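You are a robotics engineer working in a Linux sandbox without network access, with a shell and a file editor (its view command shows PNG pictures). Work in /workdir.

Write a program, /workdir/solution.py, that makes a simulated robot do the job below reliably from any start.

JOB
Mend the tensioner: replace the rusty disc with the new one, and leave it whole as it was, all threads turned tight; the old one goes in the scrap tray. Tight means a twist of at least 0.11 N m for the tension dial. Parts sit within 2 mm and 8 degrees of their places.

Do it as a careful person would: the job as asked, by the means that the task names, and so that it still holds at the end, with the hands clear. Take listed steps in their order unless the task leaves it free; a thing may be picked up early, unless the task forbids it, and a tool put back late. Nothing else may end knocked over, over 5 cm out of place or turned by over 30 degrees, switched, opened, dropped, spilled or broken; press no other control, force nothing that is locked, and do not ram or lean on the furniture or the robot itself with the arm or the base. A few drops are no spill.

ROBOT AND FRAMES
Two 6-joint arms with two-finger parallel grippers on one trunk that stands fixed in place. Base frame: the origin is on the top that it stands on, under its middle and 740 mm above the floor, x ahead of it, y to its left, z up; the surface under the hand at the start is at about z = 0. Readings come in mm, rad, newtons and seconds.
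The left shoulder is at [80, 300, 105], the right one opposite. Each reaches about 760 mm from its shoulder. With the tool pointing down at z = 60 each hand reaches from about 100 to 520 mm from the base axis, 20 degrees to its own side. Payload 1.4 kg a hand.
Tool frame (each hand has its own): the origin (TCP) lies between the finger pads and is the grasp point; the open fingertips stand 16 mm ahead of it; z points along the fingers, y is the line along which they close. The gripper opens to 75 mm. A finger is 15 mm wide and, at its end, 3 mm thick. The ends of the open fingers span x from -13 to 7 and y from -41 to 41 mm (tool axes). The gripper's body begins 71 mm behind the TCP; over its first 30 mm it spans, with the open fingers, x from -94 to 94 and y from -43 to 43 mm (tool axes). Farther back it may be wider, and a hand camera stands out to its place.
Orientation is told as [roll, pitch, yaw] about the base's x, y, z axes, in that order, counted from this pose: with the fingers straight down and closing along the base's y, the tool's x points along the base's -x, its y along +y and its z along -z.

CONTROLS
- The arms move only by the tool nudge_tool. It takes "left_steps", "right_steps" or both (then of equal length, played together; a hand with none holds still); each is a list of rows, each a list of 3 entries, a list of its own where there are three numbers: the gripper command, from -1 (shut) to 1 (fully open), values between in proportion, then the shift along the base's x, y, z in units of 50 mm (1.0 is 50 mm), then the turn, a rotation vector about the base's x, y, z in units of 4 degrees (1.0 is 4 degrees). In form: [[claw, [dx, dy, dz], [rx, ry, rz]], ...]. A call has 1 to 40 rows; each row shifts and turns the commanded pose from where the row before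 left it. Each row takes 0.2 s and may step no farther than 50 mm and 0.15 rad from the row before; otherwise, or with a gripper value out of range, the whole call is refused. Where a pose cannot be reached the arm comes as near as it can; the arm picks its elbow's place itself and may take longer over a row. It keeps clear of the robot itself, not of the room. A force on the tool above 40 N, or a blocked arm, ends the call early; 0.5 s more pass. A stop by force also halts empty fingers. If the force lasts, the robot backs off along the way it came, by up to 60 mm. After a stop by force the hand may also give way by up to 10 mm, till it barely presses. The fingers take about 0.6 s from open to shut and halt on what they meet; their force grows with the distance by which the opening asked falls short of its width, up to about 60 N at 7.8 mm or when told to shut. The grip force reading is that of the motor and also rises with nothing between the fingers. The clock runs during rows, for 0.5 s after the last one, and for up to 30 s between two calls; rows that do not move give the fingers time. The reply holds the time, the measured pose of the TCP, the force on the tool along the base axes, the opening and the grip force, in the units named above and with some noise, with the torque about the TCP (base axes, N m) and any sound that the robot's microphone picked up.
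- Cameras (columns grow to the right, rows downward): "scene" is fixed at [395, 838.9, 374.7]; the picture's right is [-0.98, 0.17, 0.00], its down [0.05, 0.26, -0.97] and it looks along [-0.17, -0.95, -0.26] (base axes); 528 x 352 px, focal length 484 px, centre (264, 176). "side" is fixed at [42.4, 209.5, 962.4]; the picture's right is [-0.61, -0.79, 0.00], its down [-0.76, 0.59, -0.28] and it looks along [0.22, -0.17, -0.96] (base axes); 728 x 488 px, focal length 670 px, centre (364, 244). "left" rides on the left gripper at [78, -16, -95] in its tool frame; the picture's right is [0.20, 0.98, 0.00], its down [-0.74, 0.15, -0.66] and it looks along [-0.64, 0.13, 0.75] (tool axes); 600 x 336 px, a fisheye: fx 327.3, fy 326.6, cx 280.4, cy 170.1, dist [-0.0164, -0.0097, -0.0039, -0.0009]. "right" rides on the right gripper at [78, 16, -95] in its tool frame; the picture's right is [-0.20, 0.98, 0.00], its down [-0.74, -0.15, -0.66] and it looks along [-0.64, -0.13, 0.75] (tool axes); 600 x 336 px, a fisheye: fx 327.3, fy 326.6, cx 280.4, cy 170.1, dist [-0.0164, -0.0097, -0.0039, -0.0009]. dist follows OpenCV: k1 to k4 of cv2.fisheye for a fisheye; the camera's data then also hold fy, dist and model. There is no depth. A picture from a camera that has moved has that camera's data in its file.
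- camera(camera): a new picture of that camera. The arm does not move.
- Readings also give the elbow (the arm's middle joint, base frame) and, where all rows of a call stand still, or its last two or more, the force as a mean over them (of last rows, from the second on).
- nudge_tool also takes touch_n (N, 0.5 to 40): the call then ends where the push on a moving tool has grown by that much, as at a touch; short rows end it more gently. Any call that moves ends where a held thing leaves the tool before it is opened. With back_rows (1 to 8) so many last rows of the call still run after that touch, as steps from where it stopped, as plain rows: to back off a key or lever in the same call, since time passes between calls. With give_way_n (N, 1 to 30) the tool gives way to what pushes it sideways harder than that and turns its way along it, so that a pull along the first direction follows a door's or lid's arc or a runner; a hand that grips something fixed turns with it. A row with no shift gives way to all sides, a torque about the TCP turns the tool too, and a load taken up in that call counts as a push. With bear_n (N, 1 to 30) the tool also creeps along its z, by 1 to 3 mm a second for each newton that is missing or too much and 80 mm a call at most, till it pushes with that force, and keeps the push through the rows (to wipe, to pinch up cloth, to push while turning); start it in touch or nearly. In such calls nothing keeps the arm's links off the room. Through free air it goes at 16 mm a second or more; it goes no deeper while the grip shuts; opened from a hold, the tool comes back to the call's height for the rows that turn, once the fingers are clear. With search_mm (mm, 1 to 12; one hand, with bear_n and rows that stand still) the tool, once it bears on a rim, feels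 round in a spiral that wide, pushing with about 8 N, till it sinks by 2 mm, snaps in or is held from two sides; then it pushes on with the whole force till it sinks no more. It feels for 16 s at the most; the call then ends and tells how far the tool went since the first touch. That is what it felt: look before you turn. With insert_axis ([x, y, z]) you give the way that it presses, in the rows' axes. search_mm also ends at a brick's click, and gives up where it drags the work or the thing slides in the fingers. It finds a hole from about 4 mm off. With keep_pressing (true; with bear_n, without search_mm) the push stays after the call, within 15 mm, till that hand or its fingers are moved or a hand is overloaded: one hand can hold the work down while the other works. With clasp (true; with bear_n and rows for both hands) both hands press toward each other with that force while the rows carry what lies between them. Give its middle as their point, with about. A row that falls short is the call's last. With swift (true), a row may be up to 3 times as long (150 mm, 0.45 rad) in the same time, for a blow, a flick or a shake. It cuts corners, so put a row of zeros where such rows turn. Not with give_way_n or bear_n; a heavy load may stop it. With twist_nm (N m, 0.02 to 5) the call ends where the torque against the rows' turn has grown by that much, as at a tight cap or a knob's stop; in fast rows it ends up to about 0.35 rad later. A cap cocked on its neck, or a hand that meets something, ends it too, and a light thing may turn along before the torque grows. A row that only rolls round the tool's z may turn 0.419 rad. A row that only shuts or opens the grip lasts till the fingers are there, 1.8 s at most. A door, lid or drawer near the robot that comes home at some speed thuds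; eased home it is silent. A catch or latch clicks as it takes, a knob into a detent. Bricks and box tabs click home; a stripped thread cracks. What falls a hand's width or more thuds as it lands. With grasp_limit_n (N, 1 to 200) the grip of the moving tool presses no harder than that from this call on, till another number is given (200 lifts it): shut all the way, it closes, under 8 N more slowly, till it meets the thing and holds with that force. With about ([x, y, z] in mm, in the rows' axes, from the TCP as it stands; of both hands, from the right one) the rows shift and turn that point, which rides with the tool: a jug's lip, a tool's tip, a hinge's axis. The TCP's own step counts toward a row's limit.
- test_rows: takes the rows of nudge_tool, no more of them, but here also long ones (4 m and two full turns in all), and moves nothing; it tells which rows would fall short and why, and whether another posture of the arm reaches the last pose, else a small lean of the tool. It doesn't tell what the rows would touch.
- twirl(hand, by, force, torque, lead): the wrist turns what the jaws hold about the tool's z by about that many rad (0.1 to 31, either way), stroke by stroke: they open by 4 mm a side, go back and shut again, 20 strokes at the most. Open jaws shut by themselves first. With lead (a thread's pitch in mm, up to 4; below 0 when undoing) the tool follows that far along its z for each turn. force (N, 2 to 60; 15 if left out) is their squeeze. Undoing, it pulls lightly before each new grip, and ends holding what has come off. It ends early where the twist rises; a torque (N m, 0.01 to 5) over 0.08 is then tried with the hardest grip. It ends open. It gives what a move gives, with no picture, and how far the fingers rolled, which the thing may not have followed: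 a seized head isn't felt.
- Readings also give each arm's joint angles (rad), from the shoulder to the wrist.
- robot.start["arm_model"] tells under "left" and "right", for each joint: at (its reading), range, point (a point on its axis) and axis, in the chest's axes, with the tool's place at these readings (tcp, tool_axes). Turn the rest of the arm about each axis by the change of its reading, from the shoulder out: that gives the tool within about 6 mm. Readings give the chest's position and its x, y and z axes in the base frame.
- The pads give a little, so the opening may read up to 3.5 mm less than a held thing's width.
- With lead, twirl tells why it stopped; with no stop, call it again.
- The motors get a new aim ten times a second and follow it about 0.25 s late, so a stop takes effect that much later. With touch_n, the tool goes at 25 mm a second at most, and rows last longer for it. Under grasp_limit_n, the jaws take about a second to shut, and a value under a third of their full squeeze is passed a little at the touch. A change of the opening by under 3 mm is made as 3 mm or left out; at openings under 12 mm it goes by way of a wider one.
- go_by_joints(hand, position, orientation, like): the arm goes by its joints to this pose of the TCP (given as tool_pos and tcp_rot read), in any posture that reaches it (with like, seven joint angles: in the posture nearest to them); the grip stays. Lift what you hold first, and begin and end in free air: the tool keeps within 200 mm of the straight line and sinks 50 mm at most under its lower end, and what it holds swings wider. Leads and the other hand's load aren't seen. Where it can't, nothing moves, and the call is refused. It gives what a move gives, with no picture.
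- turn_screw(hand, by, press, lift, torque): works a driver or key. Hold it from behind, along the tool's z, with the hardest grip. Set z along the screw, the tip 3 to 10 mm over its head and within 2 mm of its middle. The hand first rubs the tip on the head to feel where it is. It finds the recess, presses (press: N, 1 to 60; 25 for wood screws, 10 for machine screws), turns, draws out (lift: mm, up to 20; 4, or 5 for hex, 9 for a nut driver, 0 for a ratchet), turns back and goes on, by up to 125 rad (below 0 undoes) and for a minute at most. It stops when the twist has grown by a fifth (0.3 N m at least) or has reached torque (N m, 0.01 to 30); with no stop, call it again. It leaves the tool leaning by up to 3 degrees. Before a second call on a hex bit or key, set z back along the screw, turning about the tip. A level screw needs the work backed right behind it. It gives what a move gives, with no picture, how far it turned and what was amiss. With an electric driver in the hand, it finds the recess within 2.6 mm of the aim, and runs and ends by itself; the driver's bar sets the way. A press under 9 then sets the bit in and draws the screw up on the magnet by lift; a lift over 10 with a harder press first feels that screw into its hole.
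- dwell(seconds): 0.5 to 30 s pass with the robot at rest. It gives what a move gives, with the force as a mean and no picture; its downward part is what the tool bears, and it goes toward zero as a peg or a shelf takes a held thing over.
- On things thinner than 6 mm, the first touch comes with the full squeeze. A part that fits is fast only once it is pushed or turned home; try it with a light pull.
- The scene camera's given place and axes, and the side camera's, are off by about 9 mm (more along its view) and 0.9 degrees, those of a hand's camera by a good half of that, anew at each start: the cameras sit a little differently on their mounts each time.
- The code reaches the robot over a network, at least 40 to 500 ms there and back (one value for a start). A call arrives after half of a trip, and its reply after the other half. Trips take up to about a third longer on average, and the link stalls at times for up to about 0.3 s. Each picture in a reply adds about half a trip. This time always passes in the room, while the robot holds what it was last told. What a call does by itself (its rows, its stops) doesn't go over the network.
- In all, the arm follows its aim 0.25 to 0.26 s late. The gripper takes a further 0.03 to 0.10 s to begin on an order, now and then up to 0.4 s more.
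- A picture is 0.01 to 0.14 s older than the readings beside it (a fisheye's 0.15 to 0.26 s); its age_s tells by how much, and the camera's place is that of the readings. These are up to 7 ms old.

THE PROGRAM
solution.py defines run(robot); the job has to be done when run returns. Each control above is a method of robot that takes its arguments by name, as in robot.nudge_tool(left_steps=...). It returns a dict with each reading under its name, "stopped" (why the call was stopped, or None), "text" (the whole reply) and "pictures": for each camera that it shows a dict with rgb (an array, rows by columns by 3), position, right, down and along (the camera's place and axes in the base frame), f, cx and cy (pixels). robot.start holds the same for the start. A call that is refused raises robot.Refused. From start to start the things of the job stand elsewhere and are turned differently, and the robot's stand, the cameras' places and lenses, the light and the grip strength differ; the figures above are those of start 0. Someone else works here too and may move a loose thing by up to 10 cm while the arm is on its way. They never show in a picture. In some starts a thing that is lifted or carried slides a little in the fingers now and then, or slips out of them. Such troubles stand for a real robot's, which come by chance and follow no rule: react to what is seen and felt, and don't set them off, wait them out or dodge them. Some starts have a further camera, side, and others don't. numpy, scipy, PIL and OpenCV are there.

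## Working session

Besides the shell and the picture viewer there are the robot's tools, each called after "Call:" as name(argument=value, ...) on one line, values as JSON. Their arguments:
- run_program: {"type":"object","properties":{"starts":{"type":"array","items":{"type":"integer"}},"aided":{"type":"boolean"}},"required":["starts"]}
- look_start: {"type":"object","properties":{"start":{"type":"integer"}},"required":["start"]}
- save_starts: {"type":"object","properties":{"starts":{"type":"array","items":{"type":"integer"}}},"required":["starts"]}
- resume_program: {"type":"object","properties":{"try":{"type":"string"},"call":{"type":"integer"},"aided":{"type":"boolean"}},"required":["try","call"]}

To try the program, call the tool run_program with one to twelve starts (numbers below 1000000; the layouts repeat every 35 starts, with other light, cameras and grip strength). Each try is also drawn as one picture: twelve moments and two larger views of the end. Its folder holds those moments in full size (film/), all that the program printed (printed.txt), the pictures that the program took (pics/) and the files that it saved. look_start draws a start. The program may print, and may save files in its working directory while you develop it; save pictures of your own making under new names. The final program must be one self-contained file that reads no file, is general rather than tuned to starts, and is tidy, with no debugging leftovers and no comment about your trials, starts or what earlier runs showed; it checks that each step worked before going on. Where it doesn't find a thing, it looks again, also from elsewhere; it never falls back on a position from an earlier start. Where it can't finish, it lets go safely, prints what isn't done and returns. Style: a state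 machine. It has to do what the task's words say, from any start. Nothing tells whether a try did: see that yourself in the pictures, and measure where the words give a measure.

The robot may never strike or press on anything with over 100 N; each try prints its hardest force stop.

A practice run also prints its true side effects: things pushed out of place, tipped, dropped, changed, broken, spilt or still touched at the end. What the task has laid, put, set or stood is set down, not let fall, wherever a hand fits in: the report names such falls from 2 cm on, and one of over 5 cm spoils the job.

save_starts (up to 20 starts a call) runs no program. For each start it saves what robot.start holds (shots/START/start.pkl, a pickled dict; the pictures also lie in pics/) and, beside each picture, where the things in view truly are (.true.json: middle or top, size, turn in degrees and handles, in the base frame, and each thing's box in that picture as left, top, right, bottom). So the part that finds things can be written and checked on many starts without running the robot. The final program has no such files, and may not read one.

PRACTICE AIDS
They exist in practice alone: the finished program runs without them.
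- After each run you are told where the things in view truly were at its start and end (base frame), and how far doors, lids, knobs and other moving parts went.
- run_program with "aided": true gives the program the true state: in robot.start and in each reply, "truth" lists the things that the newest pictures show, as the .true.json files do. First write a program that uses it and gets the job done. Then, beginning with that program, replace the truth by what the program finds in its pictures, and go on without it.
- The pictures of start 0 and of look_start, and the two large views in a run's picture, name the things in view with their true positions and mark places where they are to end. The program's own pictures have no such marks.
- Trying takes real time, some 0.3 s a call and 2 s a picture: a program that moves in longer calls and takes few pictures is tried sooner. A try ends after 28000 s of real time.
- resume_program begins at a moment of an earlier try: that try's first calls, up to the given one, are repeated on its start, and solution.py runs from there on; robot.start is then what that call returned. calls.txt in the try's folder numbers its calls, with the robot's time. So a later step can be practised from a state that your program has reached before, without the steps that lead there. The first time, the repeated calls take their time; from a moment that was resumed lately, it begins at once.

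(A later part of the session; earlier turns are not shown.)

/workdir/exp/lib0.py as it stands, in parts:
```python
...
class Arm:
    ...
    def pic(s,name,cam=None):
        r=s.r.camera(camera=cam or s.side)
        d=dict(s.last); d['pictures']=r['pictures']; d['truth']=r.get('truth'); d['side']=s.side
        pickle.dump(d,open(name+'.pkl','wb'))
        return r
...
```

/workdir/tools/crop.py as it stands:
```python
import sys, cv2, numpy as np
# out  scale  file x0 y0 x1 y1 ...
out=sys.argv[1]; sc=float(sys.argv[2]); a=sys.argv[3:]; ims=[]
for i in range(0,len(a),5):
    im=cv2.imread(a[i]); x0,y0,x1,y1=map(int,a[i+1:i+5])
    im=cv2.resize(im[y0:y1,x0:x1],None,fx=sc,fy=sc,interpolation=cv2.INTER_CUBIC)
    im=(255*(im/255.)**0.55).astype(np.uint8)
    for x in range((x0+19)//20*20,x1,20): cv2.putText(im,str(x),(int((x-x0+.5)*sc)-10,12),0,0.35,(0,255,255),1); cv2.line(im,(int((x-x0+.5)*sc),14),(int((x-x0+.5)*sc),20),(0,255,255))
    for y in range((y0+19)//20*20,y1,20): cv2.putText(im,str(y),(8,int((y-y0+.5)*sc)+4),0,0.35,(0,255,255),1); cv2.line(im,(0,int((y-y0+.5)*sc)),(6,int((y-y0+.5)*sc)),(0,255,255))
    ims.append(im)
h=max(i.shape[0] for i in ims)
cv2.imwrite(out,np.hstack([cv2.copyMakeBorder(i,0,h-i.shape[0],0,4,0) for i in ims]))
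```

```bash
cd /workdir; d=$(ls -d runs/*|tail -1); echo $d; cut -c1-150 $d/log.txt
```

```text
runs/005_start7
 t 1.9 cmd [330. 330. 120.] err [-1.3 -0.2  1.1] rerr [-0.05  0.47 -0.18] F [1.8, 0.9, 1.0] T [0.0, 0.01, 0.0] w 74.9 0.0  []
 t 3.6 cmd [330. 330. 120.] err [-1.4 -0.2  1.1] rerr [-0.05  0.47 -0.18] F [0.9, -0.4, 0.6] T [0.01, 0.02, -0.01] w 74.9 0.0  []
 t 6.1 cmd [330. 330. 120.] err [-0.6 -0.1  0.7] rerr [ 0.14  0.29 -0.29] F [0.4, 0.2, 0.5] T [0.0, 0.01, 0.03] w 56.0 0.1  []
 t 8.5 cmd [330. 330. 120.] err [-1.3  0.   0.8] rerr [ 0.01  0.31 -0.  ] F [-1.0, -0.2, 0.0] T [-0.01, -0.01, 0.01] w 40.9 0.1  []
 t 10.9 cmd [330. 330. 120.] err [-0.4  0.1  1. ] rerr [-0.04  0.11 -0.12] F [0.6, -1.1, -0.7] T [0.02, -0.01, 0.0] w 31.8 0.1  []
 t 13.2 cmd [330. 330. 120.] err [-0.6  0.3  1.1] rerr [-0.04  0.11 -0.12] F [-0.2, 0.8, 0.2] T [-0.05, 0.02, -0.02] w 23.1 0.1  []
 t 15.7 cmd [330. 330. 120.] err [-0.6  0.   1.1] rerr [-0.04  0.11 -0.12] F [0.3, -0.6, -0.2] T [-0.03, 0.01, 0.02] w 12.9 0.1  []
 t 18.1 cmd [330. 330. 120.] err [-0.6 -0.1  1.1] rerr [-0.04  0.11 -0.12] F [-0.2, -0.2, 0.8] T [-0.01, -0.01, 0.01] w 0.0 39.7  []
 t 19.7 cmd [330. 300. 145.] err [-0.5  0.9  0.9] rerr [-0.08  0.22 -0.18] F [0.1, 0.1, -1.3] T [-0.01, -0.06, 0.01] w 74.9 0.2  []
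 t 23.0 cmd [300. 140. 145.] err [-1.9  2.3  0.3] rerr [-0.16 -0.    0.19] F [-0.7, -0.1, -0.5] T [0.02, 0.01, 0.02] w 74.9 0.0  []
 t 25.0 cmd [290. 110. 145.] err [-0.1  1.4 -0.1] rerr [-0.36 -0.04  0.02] F [-0.5, 1.3, 0.0] T [-0.01, 0.02, -0.02] w 74.9 0.1  []
 t 27.0 cmd [265. 130. 145.] err [-0.8  1.6  0. ] rerr [-0.04  0.36  0.02] F [-0.3, 0.9, 0.9] T [0.02, 0.01, 0.02] w 74.9 0.2  []
 t 29.8 cmd [265. 130. 145.] err [-1.   1.1  0.2] rerr [-0.13  0.09  0.13] F [0.9, 0.9, 0.2] T [0.02, -0.01, 0.0] w 74.9 0.0  []
 t 33.6 cmd [290. 150. 145.] err [-1.2 -0.2 -0.6] rerr [ 0.   0.  -0.2] F [0.3, -0.2, 0.1] T [-0.01, 0.0, -0.03] w 74.9 0.0  []
 t 36.4 cmd [250. 150. 145.] err [0.7 0.6 0.9] rerr [0.27 0.2  0.44] F [0.1, -0.2, 0.4] T [0.0, 0.01, 0.03] w 74.9 0.0  []
 t 38.4 cmd [230. 150. 100.] err [1.5 0.8 1.6] rerr [-0.    0.31  0.08] F [0.3, 0.0, 0.6] T [0.03, 0.05, 0.01] w 74.9 0.1  []
 t 40.4 cmd [230. 150.  60.] err [ 0.2 -0.4 12.4] rerr [-1.61 -0.55 -0.51] F [-1.2, 5.6, 10.0] T [-1.09, -0.08, -0.05] w 74.5 0.1  []
 t 42.8 cmd [260. 190.  60.] err [-1.3  1.  -1.6] rerr [0.39 0.32 0.08] F [0.3, 0.2, 0.6] T [-0.01, 0.0, 0.0] w 74.9 0.0  []
 t 45.2 cmd [260. 190. 145.] err [ 0.4  1.8 -1.3] rerr [ 0.18  0.06 -0.02] F [0.3, 0.4, 0.0] T [0.02, 0.01, -0.04] w 74.9 0.1  []
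 t 47.6 cmd [300. 125. 145.] err [ 0.5  0.9 -0.5] rerr [-0.2  -0.04 -0.32] F [0.0, -0.1, 0.7] T [-0.03, 0.04, -0.02] w 74.9 0.1  []
 t 49.4 cmd [300. 125. 135.] err [0.6 0.4 1.3] rerr [-0.16  0.   -0.32] F [0.3, 0.0, -0.2] T [-0.01, 0.02, -0.01] w 74.9 0.1  []
ax0 1 t 50.4 cmd [301. 125. 135.] err [0.  0.5 0.5] rerr [-0.12  0.12 -0.26] F [-0.6, -0.1, -0.2] T [0.0, 0.04, 0.01] w 74.9 0.1  []
ax0 2 t 51.3 cmd [302. 125. 135.] err [-1.   0.6  0.5] rerr [-0.12  0.12 -0.26] F [-0.5, -0.1, -0.5] T [0.0, 0.02, 0.01] w 74.9 0.1  []
ax0 3 t 52.4 cmd [303. 125. 135.] err [-1.5  0.2 -0.2] rerr [-0.08  0.16 -0.26] F [-0.3, 1.0, -0.7] T [0.0, 0.01, -0.01] w 74.9 0.1  []
ax0 4 t 53.4 cmd [304. 125. 135.] err [-1.9  0.1 -0.9] rerr [-0.04  0.28 -0.21] F [-0.3, -0.2, -0.2] T [0.0, -0.02, -0.01] w 74.9 0.0  []
ax0 5 t 54.4 cmd [305. 125. 135.] err [-1.4 -0.1 -0.7] rerr [-0.08  0.24 -0.21] F [-0.2, 0.3, -0.2] T [0.03, 0.08, -0.01] w 74.9 0.1  []
ax0 4 t 55.8 cmd [304. 125. 135.] err [-0.3  0.3 -0.6] rerr [-0.08  0.24 -0.21] F [0.1, 0.7, -0.2] T [0.0, -0.01, 0.02] w 74.9 0.0  []
ax0 3 t 56.7 cmd [303. 125. 135.] err [ 0.4 -0.5 -0.6] rerr [-0.08  0.24 -0.32] F [0.3, 0.7, 0.0] T [-0.02, -0.01, 0.02] w 74.9 0.1  []
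ax0 2 t 57.7 cmd [302. 125. 135.] err [ 0.6  0.1 -1.2] rerr [-0.04  0.28 -0.32] F [-0.6, -0.5, 0.2] T [-0.04, 0.01, -0.01] w 74.9 0.1  []
ax0 1 t 58.7 cmd [301. 125. 135.] err [ 0.7 -0.4 -1.1] rerr [ 0.04  0.36 -0.32] F [0.8, 0.3, 0.8] T [-0.02, -0.01, -0.03] w 74.9 0.1  []
ax0 0 t 59.7 cmd [300. 125. 135.] err [ 1.1  0.5 -0.7] rerr [ 0.04  0.36 -0.32] F [0.9, 0.2, 0.3] T [0.0, 0.04, -0.01] w 74.9 0.1  []
ax0 -1 t 60.7 cmd [299. 125. 135.] err [-0.2  0.3 -0.6] rerr [ 0.04  0.36 -0.32] F [1.3, 0.8, -0.1] T [0.03, 0.0, 0.0] w 74.9 0.0  []
ax0 -2 t 61.7 cmd [298. 125. 135.] err [ 0.8  0.4 -0.6] rerr [ 0.12  0.45 -0.32] F [1.5, 0.3, 0.2] T [0.01, 0.02, 0.0] w 74.9 0.1  []
ax0 0 t 63.1 cmd [300. 125. 135.] err [-0.2  0.3  0. ] rerr [-0.04  0.28 -0.32] F [-0.2, 0.5, -0.6] T [-0.03, 0.01, 0.01] w 74.9 0.1  []
ax1 1 t 64.1 cmd [300. 126. 135.] err [ 0.1 -0.3 -0.6] rerr [-0.08  0.24 -0.21] F [0.8, 0.4, -1.7] T [0.02, 0.0, 0.0] w 74.9 0.1  []
ax1 2 t 65.1 cmd [300. 127. 135.] err [-1.  -0.5 -1.3] rerr [ 0.04  0.36 -0.21] F [0.6, 0.3, 0.6] T [0.01, 0.03, -0.03] w 74.9 0.1  []
ax1 3 t 66.1 cmd [300. 128. 135.] err [-1.1 -1.4 -1.2] rerr [ 0.04  0.36 -0.21] F [0.9, -0.6, 1.1] T [-0.01, 0.01, 0.01] w 74.9 0.1  []
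ax1 4 t 67.0 cmd [300. 129. 135.] err [-0.9 -1.7 -0.9] rerr [ 0.04  0.36 -0.21] F [0.6, 0.1, 0.3] T [0.0, -0.01, 0.0] w 74.9 0.1  []
ax1 5 t 68.0 cmd [300. 130. 135.] err [-0.6 -2.3 -0.7] rerr [ 0.04  0.36 -0.21] F [0.3, -0.2, -0.5] T [0.01, 0.01, -0.03] w 74.9 0.0  []
ax1 4 t 69.4 cmd [300. 129. 135.] err [-0.8 -1.4 -0.7] rerr [ 0.04  0.36 -0.32] F [0.2, 0.0, 1.3] T [0.02, -0.02, 0.0] w 74.9 0.0  []
ax1 3 t 70.4 cmd [300. 128. 135.] err [-1.2 -0.9 -0.7] rerr [ 0.04  0.36 -0.32] F [0.5, -0.5, -0.2] T [0.0, -0.01, 0.02] w 74.9 0.0  []
ax1 2 t 71.4 cmd [300. 127. 135.] err [-0.9 -0.2 -0.4] rerr [-0.04  0.28 -0.32] F [0.5, 0.1, -0.6] T [0.0, -0.02, -0.02] w 74.9 0.0  []
ax1 1 t 72.4 cmd [300. 126. 135.] err [-0.7  0.6 -0.2] rerr [-0.04  0.28 -0.32] F [-1.5, 0.3, 0.0] T [0.01, -0.01, 0.0] w 74.9 0.0  []
ax1 0 t 73.3 cmd [300. 125. 135.] err [-0.6 -0.1  0.6] rerr [-0.16  0.   -0.32] F [-0.3, 1.1, -1.1] T [0.02, 0.0, -0.04] w 74.9 0.1  []
ax1 -1 t 74.3 cmd [300. 124. 135.] err [-0.6  1.1  0.7] rerr [-0.16  0.   -0.32] F [0.1, 0.5, -0.9] T [0.02, -0.01, -0.03] w 74.9 0.1  []
ax1 -2 t 75.3 cmd [300. 123. 135.] err [-0.3  1.4  0.1] rerr [-0.08  0.08 -0.32] F [-0.1, 0.9, 0.0] T [0.02, -0.03, -0.01] w 74.9 0.0  []
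ax1 0 t 76.8 cmd [300. 125. 135.] err [ 0.  -0.2  0. ] rerr [-0.08  0.08 -0.21] F [0.1, 0.7, -0.6] T [-0.01, 0.01, -0.04] w 74.9 0.1  []
ax2 1 t 77.8 cmd [300. 125. 136.] err [-0.1 -0.2 -0.8] rerr [-0.08  0.08 -0.21] F [0.6, -0.2, -0.3] T [-0.01, 0.02, 0.05] w 74.9 0.1  []
ax2 2 t 78.7 cmd [300. 125. 137.] err [ 0.  -0.1 -0.1] rerr [-0.08  0.08 -0.21] F [-0.6, 0.4, 0.0] T [0.03, 0.0, -0.04] w 74.9 0.0  []
ax2 3 t 79.7 cmd [300. 125. 138.] err [-0.3 -0.4 -0.3] rerr [-0.08  0.08 -0.32] F [-0.4, 1.0, -0.3] T [-0.02, 0.0, -0.02] w 74.9 0.1  []
ax2 4 t 80.7 cmd [300. 125. 139.] err [-0.4  0.1 -1. ] rerr [-0.04  0.2  -0.21] F [0.7, 0.2, -1.1] T [-0.04, 0.01, 0.01] w 74.9 0.1  []
ax2 5 t 81.7 cmd [300. 125. 140.] err [ 0.3 -0.4  0. ] rerr [-0.16  0.   -0.21] F [-0.8, 0.8, 0.1] T [0.02, 0.03, -0.01] w 74.9 0.1  []
ax2 4 t 83.1 cmd [300. 125. 139.] err [ 0.7 -0.5  0.9] rerr [-0.2  -0.04 -0.21] F [0.6, 0.5, 0.2] T [0.0, 0.0, -0.01] w 74.9 0.0  []
ax2 3 t 84.1 cmd [300. 125. 138.] err [ 0.2 -0.6  0.7] rerr [-0.16  0.   -0.32] F [0.0, -0.3, 0.2] T [-0.02, -0.01, -0.01] w 74.9 0.1  []
ax2 2 t 85.1 cmd [300. 125. 137.] err [ 0.4 -0.1  0.8] rerr [-0.08  0.08 -0.21] F [-0.1, 1.6, 0.7] T [0.0, 0.03, 0.01] w 74.9 0.0  []
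ax2 1 t 86.1 cmd [300. 125. 136.] err [-0.2 -0.4  0.6] rerr [-0.08  0.08 -0.32] F [0.6, 0.2, 1.0] T [0.04, -0.02, -0.02] w 74.9 0.0  []
ax2 0 t 87.1 cmd [300. 125. 135.] err [-0.6 -0.4  0. ] rerr [ 0.    0.24 -0.38] F [-0.9, 0.6, -0.8] T [-0.03, -0.01, -0.02] w 74.9 0.0  []
ax2 -1 t 88.1 cmd [300. 125. 134.] err [0.2 0.1 0.6] rerr [ 0.    0.16 -0.21] F [0.8, -0.3, 0.7] T [0.04, 0.0, 0.0] w 74.9 0.0  []
ax2 -2 t 89.1 cmd [300. 125. 133.] err [-0.3  0.   1.2] rerr [-0.04  0.28 -0.32] F [-0.2, 0.1, 0.2] T [0.0, 0.02, -0.03] w 74.9 0.2  []
ax2 0 t 90.5 cmd [300. 125. 135.] err [-0.4  0.5 -0.5] rerr [ 0.04  0.36 -0.32] F [0.1, 0.1, 0.8] T [-0.03, -0.02, 0.03] w 74.9 0.1  []
still t 92.5 cmd [300. 125. 135.] err [-0.4  0.5 -0.5] rerr [ 0.    0.32 -0.32] F [0.1, -0.1, -0.9] T [0.02, -0.03, 0.0] w 74.9 0.0  []
still t 94.5 cmd [300. 125. 135.] err [-0.4  0.5 -0.5] rerr [ 0.    0.32 -0.32] F [0.5, 0.7, 0.1] T [0.01, 0.02, -0.01] w 74.9 0.0  []
still t 96.5 cmd [300. 125. 135.] err [-0.4  0.5 -0.4] rerr [ 0.    0.32 -0.32] F [-0.2, 0.0, -0.1] T [0.01, 0.0, 0.0] w 74.9 0.1  []
 t 99.3 cmd [300. 125. 135.] err [ 0.6 -0.4 -0.9] rerr [0.04 0.23 0.19] F [-0.1, 0.3, 1.0] T [0.0, 0.03, -0.01] w 74.9 0.0  []
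 t 101.8 cmd [300. 125. 135.] err [-0.9 -0.1  0.5] rerr [-0.21 -0.26 -0.42] F [0.3, -0.2, 0.2] T [-0.02, -0.04, -0.03] w 74.9 0.1  []
 t 104.2 cmd [300. 125. 135.] err [0.1 0.3 0.5] rerr [-0.2  -0.2  -0.21] F [-0.7, -0.6, -0.6] T [0.03, 0.0, -0.01] w 74.9 0.0  []
 t 106.7 cmd [300. 125. 135.] err [-0.3 -0.9 -1.2] rerr [ 0.08  0.22 -0.28] F [1.0, -0.1, -0.1] T [-0.01, 0.01, -0.02] w 74.9 0.1  []
 t 109.2 cmd [300. 125. 135.] err [-0.2 -0.3 -0.2] rerr [ 0.09  0.13 -0.09] F [-0.5, 0.4, 0.7] T [0.01, -0.03, 0.02] w 74.9 0.0  []
 t 112.5 cmd [300. 125. 135.] err [ 0.1  0.2 -0.1] rerr [-0.12 -0.12  0.25] F [0.4, -0.6, -0.2] T [0.02, 0.01, -0.02] w 74.9 0.0  []
```

```bash
cd /workdir; cat > tools/mp.py <<'E'
import sys, cv2, numpy as np, pickle
out=sys.argv[1]; cols=int(sys.argv[2]); sc=float(sys.argv[3]); fs=sys.argv[4:]
ims=[]
for f in fs:
    d=pickle.load(open(f,'rb')); im=list(d['pictures'].values())[0]['rgb'][...,::-1]
    cv2.imwrite(f[:-4]+'.png',im)
    im=cv2.resize(im,None,fx=sc,fy=sc,interpolation=cv2.INTER_CUBIC if sc>1 else cv2.INTER_AREA)
    im=(255*(im/255.)**0.7).astype(np.uint8)
    cv2.putText(im,f.split('/')[-1][:-4],(5,15),0,0.5,(0,255,255),1); ims.append(im)
h=max(i.shape[0] for i in ims); w=max(i.shape[1] for i in ims)
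ims=[cv2.copyMakeBorder(i,0,h-i.shape[0],0,w-i.shape[1],0) for i in ims]
while len(ims)%cols: ims.append(np.zeros_like(ims[0]))
cv2.imwrite(out,np.vstack([np.hstack(ims[r*cols:(r+1)*cols]) for r in range(len(ims)//cols)]))
E
d=runs/005_start7; python3 tools/mp.py tmp/m.png 4 0.75 $d/f[0-6].pkl $d/v[0-9].pkl $d/v10.pkl $d/y0.pkl $d/y4.pkl
```

```text
(no output)
```

View /workdir/tmp/m.png

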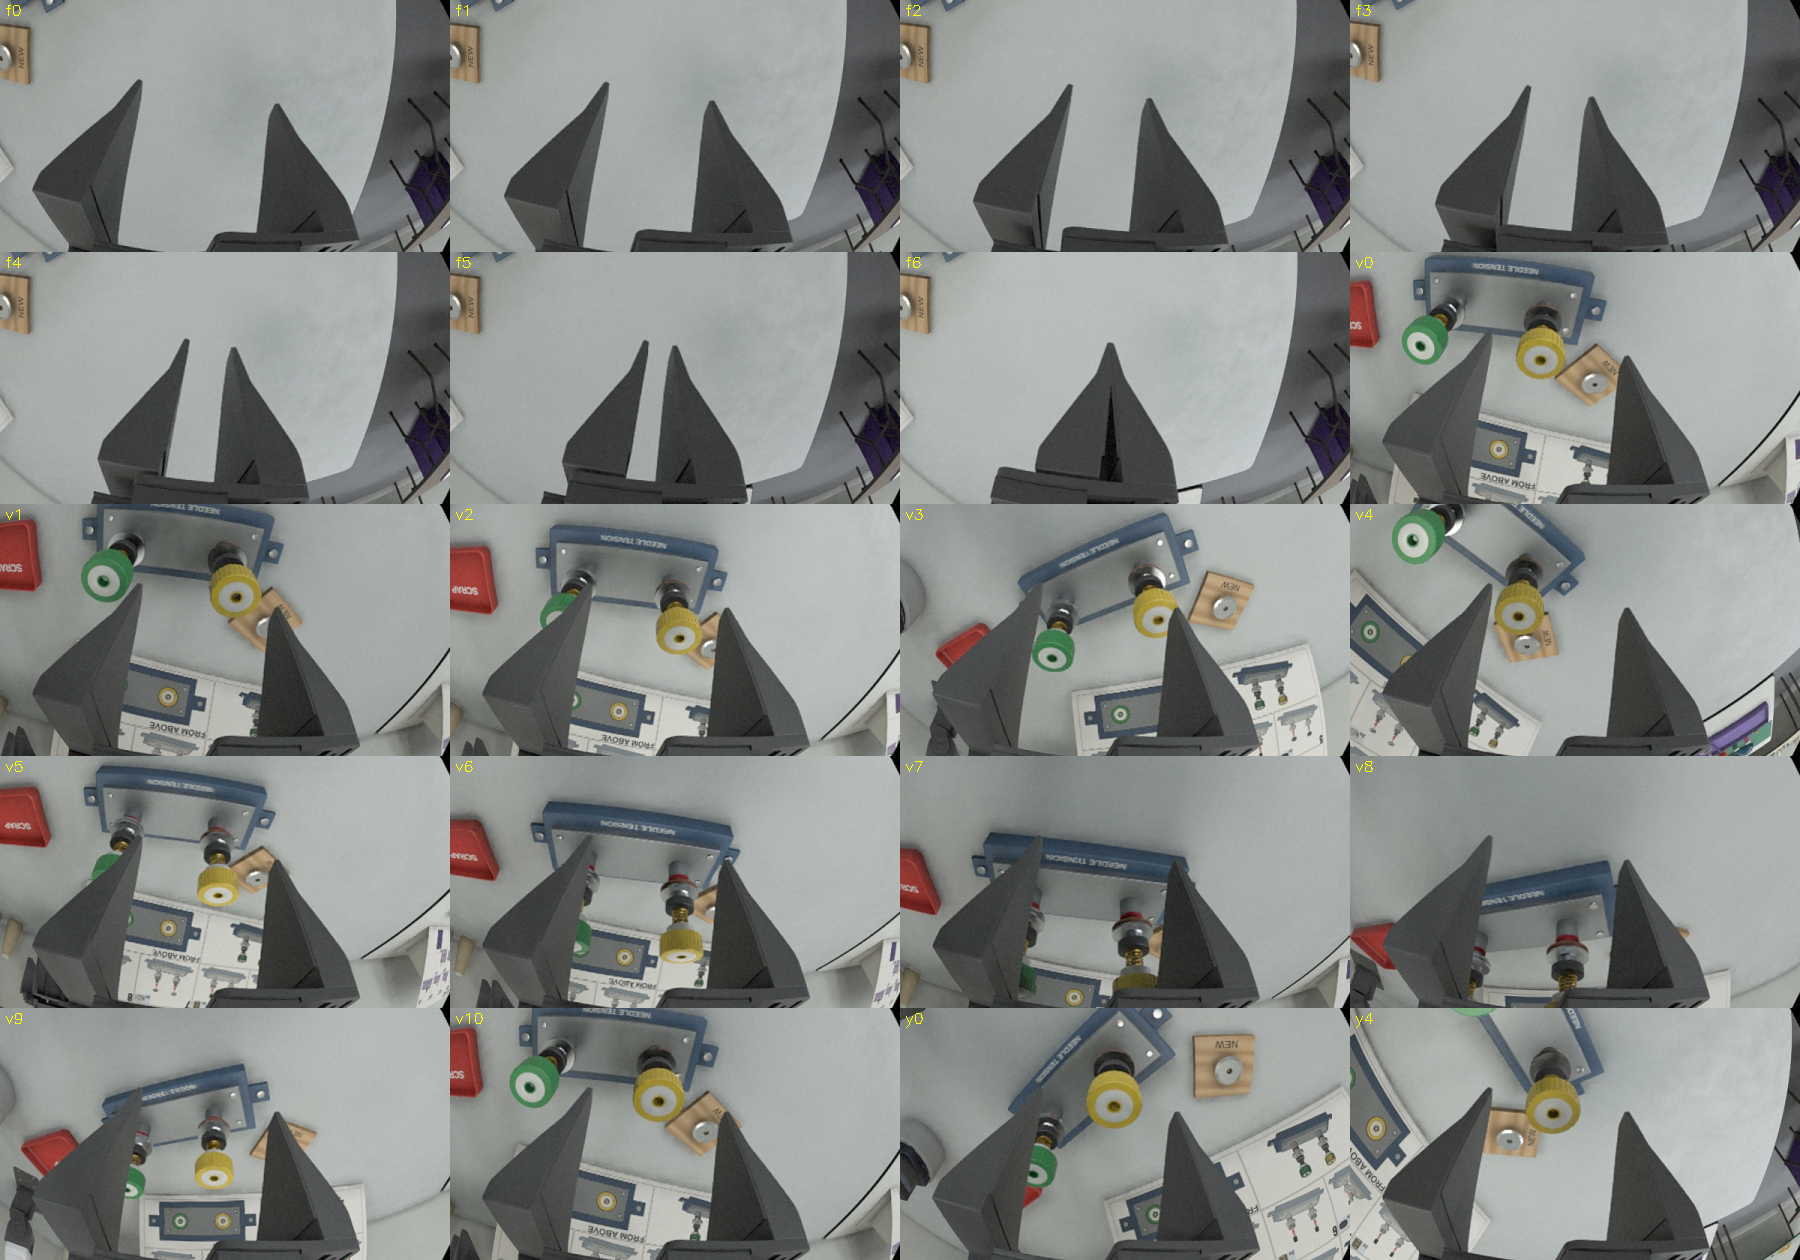

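```bash
cd /workdir; d=runs/005_start7; python3 tools/crop.py tmp/m.png 4 $d/v5.png 100 0 390 215
```

```text
(no output)
```

View /workdir/tmp/m.png

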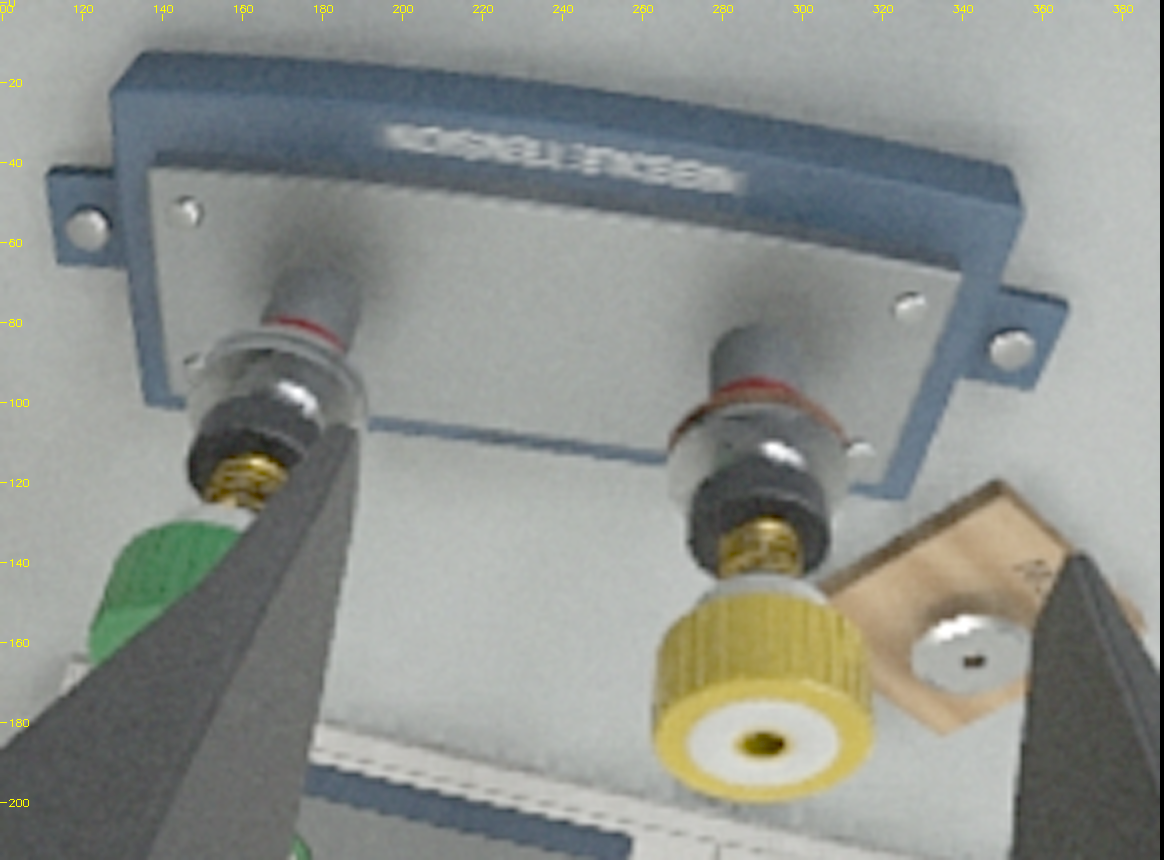

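```bash
cd /workdir; cat > exp/vis0.py <<'E'
import numpy as np, cv2, pickle
from scipy.spatial.transform import Rotation as Rot
from scipy.optimize import least_squares
from scipy import ndimage
np.set_printoptions(precision=2, suppress=True, linewidth=160)
R0=np.diag([-1.,1,-1])
def rmat(rpy): return Rot.from_euler('xyz',rpy).as_matrix()@R0
def T(R,p):
    M=np.eye(4); M[:3,:3]=R; M[:3,3]=p; return M
def ap(M,P): return np.asarray(P)@M[:3,:3].T+M[:3,3]
def ex(x): return T(Rot.from_rotvec(x[3:6]).as_matrix(),x[:3])
inv=np.linalg.inv
def rz(a): return Rot.from_euler('z',a).as_matrix()
class Shot:
    def __init__(s,d,cam=None):
        cam=cam or list(d['pictures'])[0]
        p=d['pictures'][cam]; s.p=p; s.d=d
        s.rgb=p['rgb']; s.f=np.array([p['f'],p.get('fy',p['f'])]); s.c=np.array([p['cx'],p['cy']])-0.5; s.k=p.get('dist')
        A=np.array([p['right'],p['down'],p['along']]).T; u,_,v=np.linalg.svd(A)
        s.cam=T(u@v,p['position'])
        if cam in('left','right'):
            s.tool=T(rmat(d[cam+'_tcp_rot']),d[cam+'_tool_pos']); s.w=d[cam+'_grip_width']
        im=s.rgb.astype(np.float32); g=im.reshape(-1,3); l=g.sum(1); g=g[(l>np.percentile(l,50))]
        im=im/np.median(g,0); s.im=im
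        r,g,b=[cv2.GaussianBlur(im[...,i],(0,0),0.7) for i in range(3)]
        s.F=dict(blue=b-r,yellow=(r+g)/2-b,green=g-(r+b)/2,red=r-(g+b)/2,lum=(r+g+b)/3,dark=-(r+g+b)/3)
    def proj(s,P):
        P=np.asarray(P,float)
        if s.k is None: return P[...,:2]/P[...,2:]*s.f+s.c
        r=np.maximum(np.hypot(P[...,0],P[...,1]),1e-9); t=np.arctan2(r,P[...,2]); q=t*t; k=s.k
        td=t*(1+q*(k[0]+q*(k[1]+q*(k[2]+q*k[3]))))
        return P[...,:2]*(td/r)[...,None]*s.f+s.c
    def ray(s,px):
        a=(np.asarray(px,float)-s.c)/s.f
        if s.k is None:
            v=np.concatenate([a,np.ones(a.shape[:-1]+(1,))],-1); return v/np.linalg.norm(v,axis=-1,keepdims=True)
        td=np.maximum(np.hypot(a[...,0],a[...,1]),1e-9); t=td.copy(); k=s.k
        for _ in range(8):
            q=t*t; t=td/(1+q*(k[0]+q*(k[1]+q*(k[2]+q*k[3]))))
        return np.concatenate([a*(np.sin(t)/td)[...,None],np.cos(t)[...,None]],-1)
    def step(s,name,px,n,R):
        """strongest fall of feature along n, within R px"""
        o=np.arange(-R-2,R+2.01,0.5); Q=px[:,None,:]+o[None,:,None]*n[:,None,:]
        t=np.stack([-n[:,1],n[:,0]],1)
        v=sum(ndimage.map_coordinates(s.F[name],[(Q+a*t[:,None])[...,1],(Q+a*t[:,None])[...,0]],order=1,mode='nearest') for a in(-1,0,1))/3
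        g=v[:,:-4]-v[:,4:]; oo=o[2:-2]
        i=np.argmax(g[:,1:-1],1)+1; k=np.arange(len(px))
        a,b,c=g[k,i-1],g[k,i],g[k,i+1]
        ok=(b>=a)&(b>=c)
        return oo[i]+0.25*np.clip((a-c)/np.minimum(a-2*b+c,-1e-9),-1,1),b*ok
def load(f,cam=None): return Shot(pickle.load(open(f,'rb')),cam)
def show(s,pts,sc=2,box=None):
    im=cv2.resize((255*(s.rgb[...,::-1]/255.)**0.7).astype(np.uint8),None,fx=sc,fy=sc,interpolation=cv2.INTER_CUBIC)
    for P,col in pts:
        for p in P:
            if np.all(np.abs(p)<5000): cv2.circle(im,(int((p[0]+.5)*sc),int((p[1]+.5)*sc)),1,col,-1)
    if box: im=im[box[1]*sc:box[3]*sc,box[0]*sc:box[2]*sc]
    return im
E
cat > exp/g1.py <<'E'
exec(open('exp/vis0.py').read())
s=load('runs/005_start7/v5.pkl')
W=T(rz(np.radians(-135)),[279.5,102.5,0])
z=np.array([(143,50),(1010,167),(110,92),(1025,210),(143,406),(906,500),(150,167),(962,270),(880,486),(46,176),(57,265),(1070,308),(1034,391),(763,744),(88,228),(1012,349)])/4+[99.5,-.5]
def pts(g):
    a,f,b,h,pa,pf,pb,ph,ta,tw,th,ty,bx=g
    return np.array([(a,f,0),(-a,f,0),(a,f,h),(-a,f,h),(a,b,h),(-a,b,h),(pa,pf,ph),(-pa,pf,ph),(-pa,pb,ph),(ta,ty-tw,th),(ta,ty+tw,th),(-ta,ty-tw,th),(-ta,ty+tw,th),(-42,0,114),(bx,ty,th+2),(-bx,ty,th+2)])
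g0=np.array([80,-45,35,20,70,-28,28,24,100,12,4,0,90])
def res(x):
    C=inv(W)@s.cam@ex(x[:6]); return np.r_[(s.proj(ap(inv(C),pts(x[6:])))-z).ravel(),x[:3]/10,x[3:6]/0.1,(x[6:]-g0)/30,(x[11]+x[12])*2,(x[13]-x[9]-4)/2]
r=least_squares(res,np.r_[np.zeros(6),g0],x_scale=[1]*3+[.01]*3+[1]*13); print(r.x[:3],np.degrees(r.x[3:6]),r.x[6:]); print(r.fun[:32])
C=s.cam@ex(r.x[:6]); print(C@inv(s.cam))
E
python3 exp/g1.py
```

```text
[ 7.89  7.47 -3.16] [3.33 1.29 2.71] [ 85.07 -42.06  35.82  17.48  76.16 -28.66  28.67  21.87 109.11  11.76   1.22  -0.64  99.42]
[-0.03  0.19 -0.18 -0.31  0.08 -0.23  0.15  0.33  0.22 -0.07  0.26  0.15  0.05 -0.3   0.12  0.31 -0.16 -0.14 -0.25 -0.04  0.06  0.16  0.05  0.21 -0.26 -0.19
 -0.    0.13 -0.09  0.15 -0.01 -0.38]
[[ 1.    0.01  0.02 -0.75]
 [-0.01  1.   -0.07 24.66]
 [-0.02  0.07  1.   -3.99]
 [ 0.    0.    0.    1.  ]]
```

```bash
cd /workdir; cat > exp/g2.py <<'E'
exec(open('exp/vis0.py').read())
import glob
W=T(rz(np.radians(-135)),[279.5,102.5,0])
G0=dict(a=85,f=-42,b=36,h=18,pa=76,pf=-28.7,pb=28.7,ph=22,ta=109,tw=12,th=3,dr=16,dz0=98,lr=11,li=4.3,lz=114.2,z0=0.)
names=list(G0)
def line(p,q,inward,n):
    t=((np.arange(n)+.5)/n)[:,None]; P=np.array(p)*(1-t)+np.array(q)*t
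    d=np.subtract(q,p); return P,np.tile(d/np.linalg.norm(d),(n,1)),np.tile(inward,(n,1)).astype(float)
def arc(c,r,a0,a1,n,sign=1,dz=0):
    a=a0+(a1-a0)*(np.arange(n)+.5)/n; u=np.stack([np.cos(a),np.sin(a),0*a],1)
    return np.array(c)+r*u,np.stack([-u[:,1],u[:,0],0*a],1),-sign*u*(dz==0)+[0,0,dz]
def cyl(c,r,z0,z1,eye,n=14):
    d=eye[:2]-c; a=np.arctan2(d[1],d[0]); h=np.arccos(min(1,r/np.linalg.norm(d))); out=[]
    out.append(arc([*c,z0],r,a-h*.9,a+h*.9,n))
    out.append(arc([*c,z1],r,a+h*1.1,a+2*np.pi-h*1.1,n))
    for s in(1,-1):
        u=np.array([np.cos(a+s*h),np.sin(a+s*h)]); out.append(line([*(c+r*u),z0+1],[*(c+r*u),z1-1],[*-u,0],4))
    return out
def model(g,eye):
    globals().update(g); E=[]
    def add(f,e,grp): E.append((f,grp)+e)
    z=z0 if eye[1]<f else h; add('blue',line([-a+3,f,z],[a-3,f,z],[0,1,0],40),0)
    z=z0 if eye[1]>b else h; add('blue',line([-a+3,b,z],[a-3,b,z],[0,-1,0],40),0)
    add('blue',line([-pa+3,pf,ph],[pa-3,pf,ph],[0,-1,0],30),0)
    add('blue',line([-pa+3,pb,ph],[pa-3,pb,ph],[0,1,0],30),0)
    for s in(1,-1):
        vis=s*eye[0]>a; z=z0 if vis else h
        add('blue',line([s*a,f+3,z],[s*a,-tw-(2 if vis else 12),z],[-s,0,0],6),0)
        add('blue',line([s*a,tw+4,z],[s*a,b-3,z],[-s,0,0],6),0)
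        add('blue',line([s*pa,pf+3,ph],[s*pa,pb-3,ph],[s,0,0],12),0)
        z=z0 if s*eye[0]>ta else th; add('blue',line([s*ta,-tw+2,z],[s*ta,tw-2,z],[-s,0,0],6),0)
        for q in(1,-1):
            z=z0 if q*eye[1]>tw else th; add('blue',line([s*(a+10),q*tw,z],[s*(ta-2),q*tw,z],[0,-q,0],4),0)
    for x,col in((-42,'yellow'),(42,'green')):
        c=np.array([x,0.])
        for e in cyl(c,dr,dz0,114,eye): add(col,e,1)
        add(col,arc([x,0,lz],lr,0,2*np.pi,20,-1),1)
    return [np.concatenate([[e[0]]*len(e[2]) for e in E]),np.concatenate([[e[1]]*len(e[2]) for e in E])]+[np.concatenate([e[k] for e in E]) for k in(2,3,4)]
def measure(s,C,g,R):
    Ci=inv(C); ft,grp,P,Tn,In=model(g,C[:3,3])
    px=s.proj(ap(Ci,P)); t=s.proj(ap(Ci,P+.1*Tn))-px; t/=np.linalg.norm(t,axis=1,keepdims=True)
    n=np.stack([-t[:,1],t[:,0]],1); n*=-np.sign(((s.proj(ap(Ci,P+.1*In))-px)*n).sum(1))[:,None]
    m=np.zeros(s.rgb.shape[:2],np.uint8)
    for x in(-42,42):
        for r,za,zb in((10,20,46),(16,52,60),(12,60,98),(16,98,114)):
            Q=np.concatenate([arc([x,0,z],r,0,2*np.pi,16)[0] for z in(za,zb)]); cv2.fillConvexPoly(m,cv2.convexHull(s.proj(ap(Ci,Q)).round().astype(np.int32)),1)
    m[FM>0]=2; m=cv2.dilate(m,np.ones((7,7),np.uint8)); m[:3]=m[-3:]=2; m[:,:3]=m[:,-3:]=2
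    ii=np.clip(px.round().astype(int),0,[599,335]); ok=m[ii[:,1],ii[:,0]]<=grp
    d=np.zeros(len(P)); st=d.copy()
    for f in set(ft):
        k=ft==f; d[k],st[k]=s.step(f,px[k],n[k],R)
    ok&=st>0.06
    return ok,px+d[:,None]*n,n
f0=load('runs/005_start7/f0.pkl'); FM=(f0.F['lum']<0.55).astype(np.uint8); FM[:,490:]=0; FM[:140,:100]=0
if __name__=='__main__':
  fs=[f'runs/005_start7/{n}.pkl' for n in 'v0 v1 v2 v3 v4 v5 v6 v8 v9 v10 y0 y1 y2 y3 y4 y5 h0_5 h0_-2 h1_5 h1_-2 h2_5 h2_-2'.split()]+[f'runs/004_start7/{n}.pkl' for n in '']
  S=[load(f) for f in fs]
  s5=S[5]; Ct=s5.cam@ex(np.r_[7.89,7.47,-3.16,np.radians([3.33,1.29,2.71])]); 
  Cs=[]
  for s in S:
    best=None
    for C in (inv(W)@Ct@inv(s5.cam)@s.cam, inv(W)@s.cam@inv(s5.cam)@Ct):
      for R in(25,15,10,6,4,3):
        ok,q,n=measure(s,C,G0,R); P=model(G0,C[:3,3])[2][ok]
        r=least_squares(lambda x:np.r_[((s.proj(ap(inv(C@ex(x)),P))-q[ok])*n[ok]).sum(1),x[:3]/5,x[3:]/.03],np.zeros(6),loss='cauchy',f_scale=R/5,x_scale=[1]*3+[.01]*3); C=C@ex(r.x)
      sc=(np.abs(r.fun)<1).sum()
      if best is None or sc>best[0]: best=(sc,C)
    Cs.append(best[1])
  g=dict(G0)
  for it in range(3):
    M=[measure(s,C,g,3) for s,C in zip(S,Cs)]; g0=np.array([g[k] for k in names])
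    def res(x):
        gg=dict(zip(names,x[:len(names)])); o=[]
        for i,(s,C,(ok,q,n)) in enumerate(zip(S,Cs,M)):
            P=model(gg,C[:3,3])[2][ok]; o.append(((s.proj(ap(inv(C@ex(x[len(names)+6*i:][:6])),P))-q[ok])*n[ok]).sum(1))
        return np.concatenate(o)
    from scipy.sparse import lil_matrix
    sp=lil_matrix((sum(m[0].sum() for m in M),len(names)+6*len(S)),dtype=int); sp[:,:len(names)]=1; k=0
    for i,m in enumerate(M): sp[k:k+m[0].sum(),len(names)+6*i:len(names)+6*i+6]=1; k+=m[0].sum()
    r=least_squares(res,np.r_[g0,np.zeros(6*len(S))],loss='cauchy',f_scale=.4,jac_sparsity=sp,x_scale=[1]*len(names)+([1]*3+[.005]*3)*len(S),max_nfev=25,tr_options=dict(atol=1e-10,btol=1e-10,maxiter=600))
    g=dict(zip(names,r.x)); Cs=[C@ex(r.x[len(names)+6*i:][:6]) for i,C in enumerate(Cs)]
    print({k:round(float(v),2) for k,v in g.items()},np.median(np.abs(r.fun)))
  ims=[]
  for f,s,C in zip(fs,S,Cs):
    ok,q,n=measure(s,C,g,3); P=model(g,C[:3,3])[2]; e=((s.proj(ap(inv(C),P))-q)*n).sum(1); good=ok&(abs(e)<.7)
    Cw=W@C; tl=Cw@inv(s.cam)@s.tool
    print(f[-9:],ok.sum(),good.sum(),'dcam',Cw[:3,3]-s.cam[:3,3],'dtcp',tl[:3,3]-s.tool[:3,3],'rot',np.degrees(Rot.from_matrix(Cw[:3,:3]@s.cam[:3,:3].T).as_rotvec()))
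    ims.append(show(s,[(q[good],(0,255,0)),(q[ok&~good],(0,0,255))],2,(60,0,400,230)))
  cv2.imwrite('tmp/m.png',np.vstack([np.hstack(ims[0:2]),np.hstack([ims[4],ims[6]])]))
E
time python3 exp/g2.py
```

```text
{'a': 85.56, 'f': -40.1, 'b': 39.83, 'h': 15.76, 'pa': 75.56, 'pf': -29.0, 'pb': 28.02, 'ph': 24.23, 'ta': 108.08, 'tw': 11.92, 'th': 2.49, 'dr': 16.01, 'dz0': 99.28, 'lr': 11.01, 'li': 4.3, 'lz': 114.9, 'z0': 0.61} 0.15164453768020492
{'a': 85.56, 'f': -39.97, 'b': 39.83, 'h': 15.78, 'pa': 75.53, 'pf': -29.02, 'pb': 28.0, 'ph': 24.32, 'ta': 108.01, 'tw': 11.88, 'th': 2.65, 'dr': 16.01, 'dz0': 99.29, 'lr': 11.01, 'li': 4.3, 'lz': 114.9, 'z0': 0.46} 0.15694547030953057
{'a': 85.55, 'f': -39.95, 'b': 39.84, 'h': 15.78, 'pa': 75.52, 'pf': -29.01, 'pb': 28.0, 'ph': 24.34, 'ta': 107.98, 'tw': 11.86, 'th': 2.7, 'dr': 16.01, 'dz0': 99.29, 'lr': 11.01, 'li': 4.3, 'lz': 114.9, 'z0': 0.44} 0.1544009831075136Traceback (most recent call last):
  File "/workdir/exp/g2.py", line 87, in <module>
    print(f[-9:],ok.sum(),good.sum(),'dcam',Cw[:3,3]-s.cam[:3,3],'dtcp',tl[:3,3]-s.tool[:3,3],'rot',np.degrees(Rot.from_matrix(Cw[:3,:3]@s.cam[:3,:3].T).as_rotvec()))
          ~^^^^^
IndexError: invalid index to scalar variable.

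real	0m25.994s
user	0m25.946s
sys	0m0.212s
```

View /workdir/tmp/m.png

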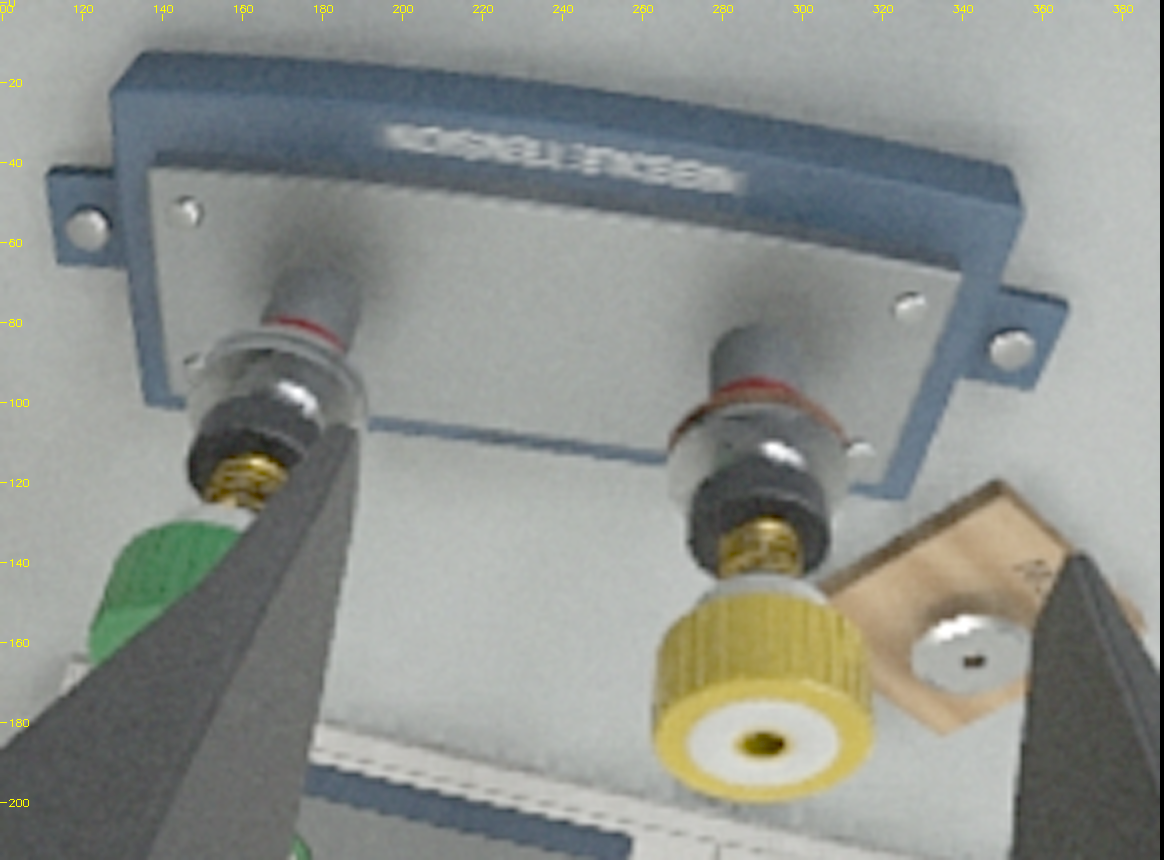

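```bash
cd /workdir; sed -i "s/for f,s,C in zip(fs,S,Cs)/for fn,s,C in zip(fs,S,Cs)/; s/print(f\[-9:\]/print(fn[-9:]/; s/lz=114.2,z0=0.)/dz1=113.5,z0=0.)/; s/cyl(c,dr,dz0,114,eye)/cyl(c,dr,dz0,dz1,eye)/; s/\[x,0,lz\]/[x,0,114.1]/; s/for it in range(3)/for it in range(2)/; s/a=85,f=-42,b=36,h=18,pa=76,pf=-28.7,pb=28.7,ph=22,ta=109/a=85.5,f=-40,b=40,h=16,pa=76,pf=-28.7,pb=28,ph=24,ta=108/" exp/g2.py; python3 exp/g2.py
```

```text
{'a': 85.16, 'f': -39.66, 'b': 39.83, 'h': 16.0, 'pa': 75.22, 'pf': -28.86, 'pb': 28.01, 'ph': 24.44, 'ta': 107.27, 'tw': 11.69, 'th': 3.53, 'dr': 16.0, 'dz0': 98.5, 'lr': 11.02, 'li': 4.3, 'dz1': 113.28, 'z0': 0.54} 0.14950084469749006
{'a': 85.15, 'f': -39.64, 'b': 39.82, 'h': 16.02, 'pa': 75.21, 'pf': -28.87, 'pb': 27.99, 'ph': 24.45, 'ta': 107.25, 'tw': 11.68, 'th': 3.58, 'dr': 15.99, 'dz0': 98.5, 'lr': 11.02, 'li': 4.3, 'dz1': 113.29, 'z0': 0.54} 0.14861286291422218
t7/v0.pkl 223 213 dcam [9.2  2.44 6.5 ] dtcp [6.71 6.68 2.96] rot [ 3.34  0.96 -1.19]
t7/v1.pkl 202 193 dcam [9.89 2.89 5.86] dtcp [7.88 7.47 2.46] rot [ 3.54  0.69 -1.16]
t7/v2.pkl 190 178 dcam [9.62 3.61 5.81] dtcp [7.6  8.24 2.47] rot [ 3.52  0.71 -1.14]
t7/v3.pkl 190 183 dcam [10.07  1.25  7.09] dtcp [7.95 6.85 2.34] rot [ 3.62  0.5  -1.02]
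t7/v4.pkl 186 179 dcam [6.73 3.51 3.64] dtcp [4.94 7.13 2.28] rot [ 3.32  1.14 -1.37]
t7/v5.pkl 203 201 dcam [7.63 5.59 4.3 ] dtcp [ 5.81  9.56 -0.71] rot [ 3.76  0.92 -0.63]
t7/v6.pkl 170 154 dcam [8.17 6.91 3.95] dtcp [ 6.49 10.73 -0.85] rot [ 3.78  0.73 -0.75]
t7/v8.pkl 45 43 dcam [7.53 1.1  9.14] dtcp [4.65 6.88 3.2 ] rot [ 4.03  1.17 -0.82]
t7/v9.pkl 191 186 dcam [8.41 1.84 7.6 ] dtcp [5.52 6.66 2.34] rot [ 3.45  1.19 -0.81]
7/v10.pkl 211 203 dcam [9.33 2.52 6.4 ] dtcp [7.07 6.95 2.9 ] rot [ 3.42  0.86 -1.13]
t7/y0.pkl 194 178 dcam [ 9.57 -0.28  7.1 ] dtcp [7.18 5.9  2.21] rot [ 3.66  0.66 -0.96]
t7/y1.pkl 211 187 dcam [9.76 0.51 7.57] dtcp [6.89 5.5  2.95] rot [ 3.56  0.74 -1.4 ]
t7/y2.pkl 214 204 dcam [8.78 1.76 6.32] dtcp [6.35 6.07 2.74] rot [ 3.48  0.87 -1.32]
t7/y3.pkl 175 169 dcam [7.63 3.36 4.11] dtcp [5.64 7.22 2.09] rot [ 3.46  1.04 -1.43]
t7/y4.pkl 119 105 dcam [5.37 4.73 0.34] dtcp [4.45 8.31 0.81] rot [ 3.3   1.04 -1.45]
t7/y5.pkl 214 205 dcam [9.35 2.63 6.18] dtcp [7.07 7.21 2.63] rot [ 3.51  0.87 -1.14]
/h0_5.pkl 214 205 dcam [8.96 2.03 6.25] dtcp [6.48 6.25 2.74] rot [ 3.41  0.89 -1.34]
h0_-2.pkl 223 210 dcam [9.46 2.75 6.26] dtcp [7.11 7.25 2.74] rot [ 3.43  0.91 -1.14]
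/h1_5.pkl 219 207 dcam [8.95 1.99 6.09] dtcp [6.47 6.2  2.6 ] rot [ 3.41  0.88 -1.37]
h1_-2.pkl 219 205 dcam [9.52 2.69 6.55] dtcp [7.22 7.21 3.01] rot [ 3.46  0.88 -1.12]
/h2_5.pkl 216 211 dcam [9.08 2.28 6.34] dtcp [6.84 6.67 2.89] rot [ 3.43  0.81 -1.19]
h2_-2.pkl 216 207 dcam [9.28 2.58 6.33] dtcp [6.83 7.02 2.75] rot [ 3.46  0.93 -1.21]
```

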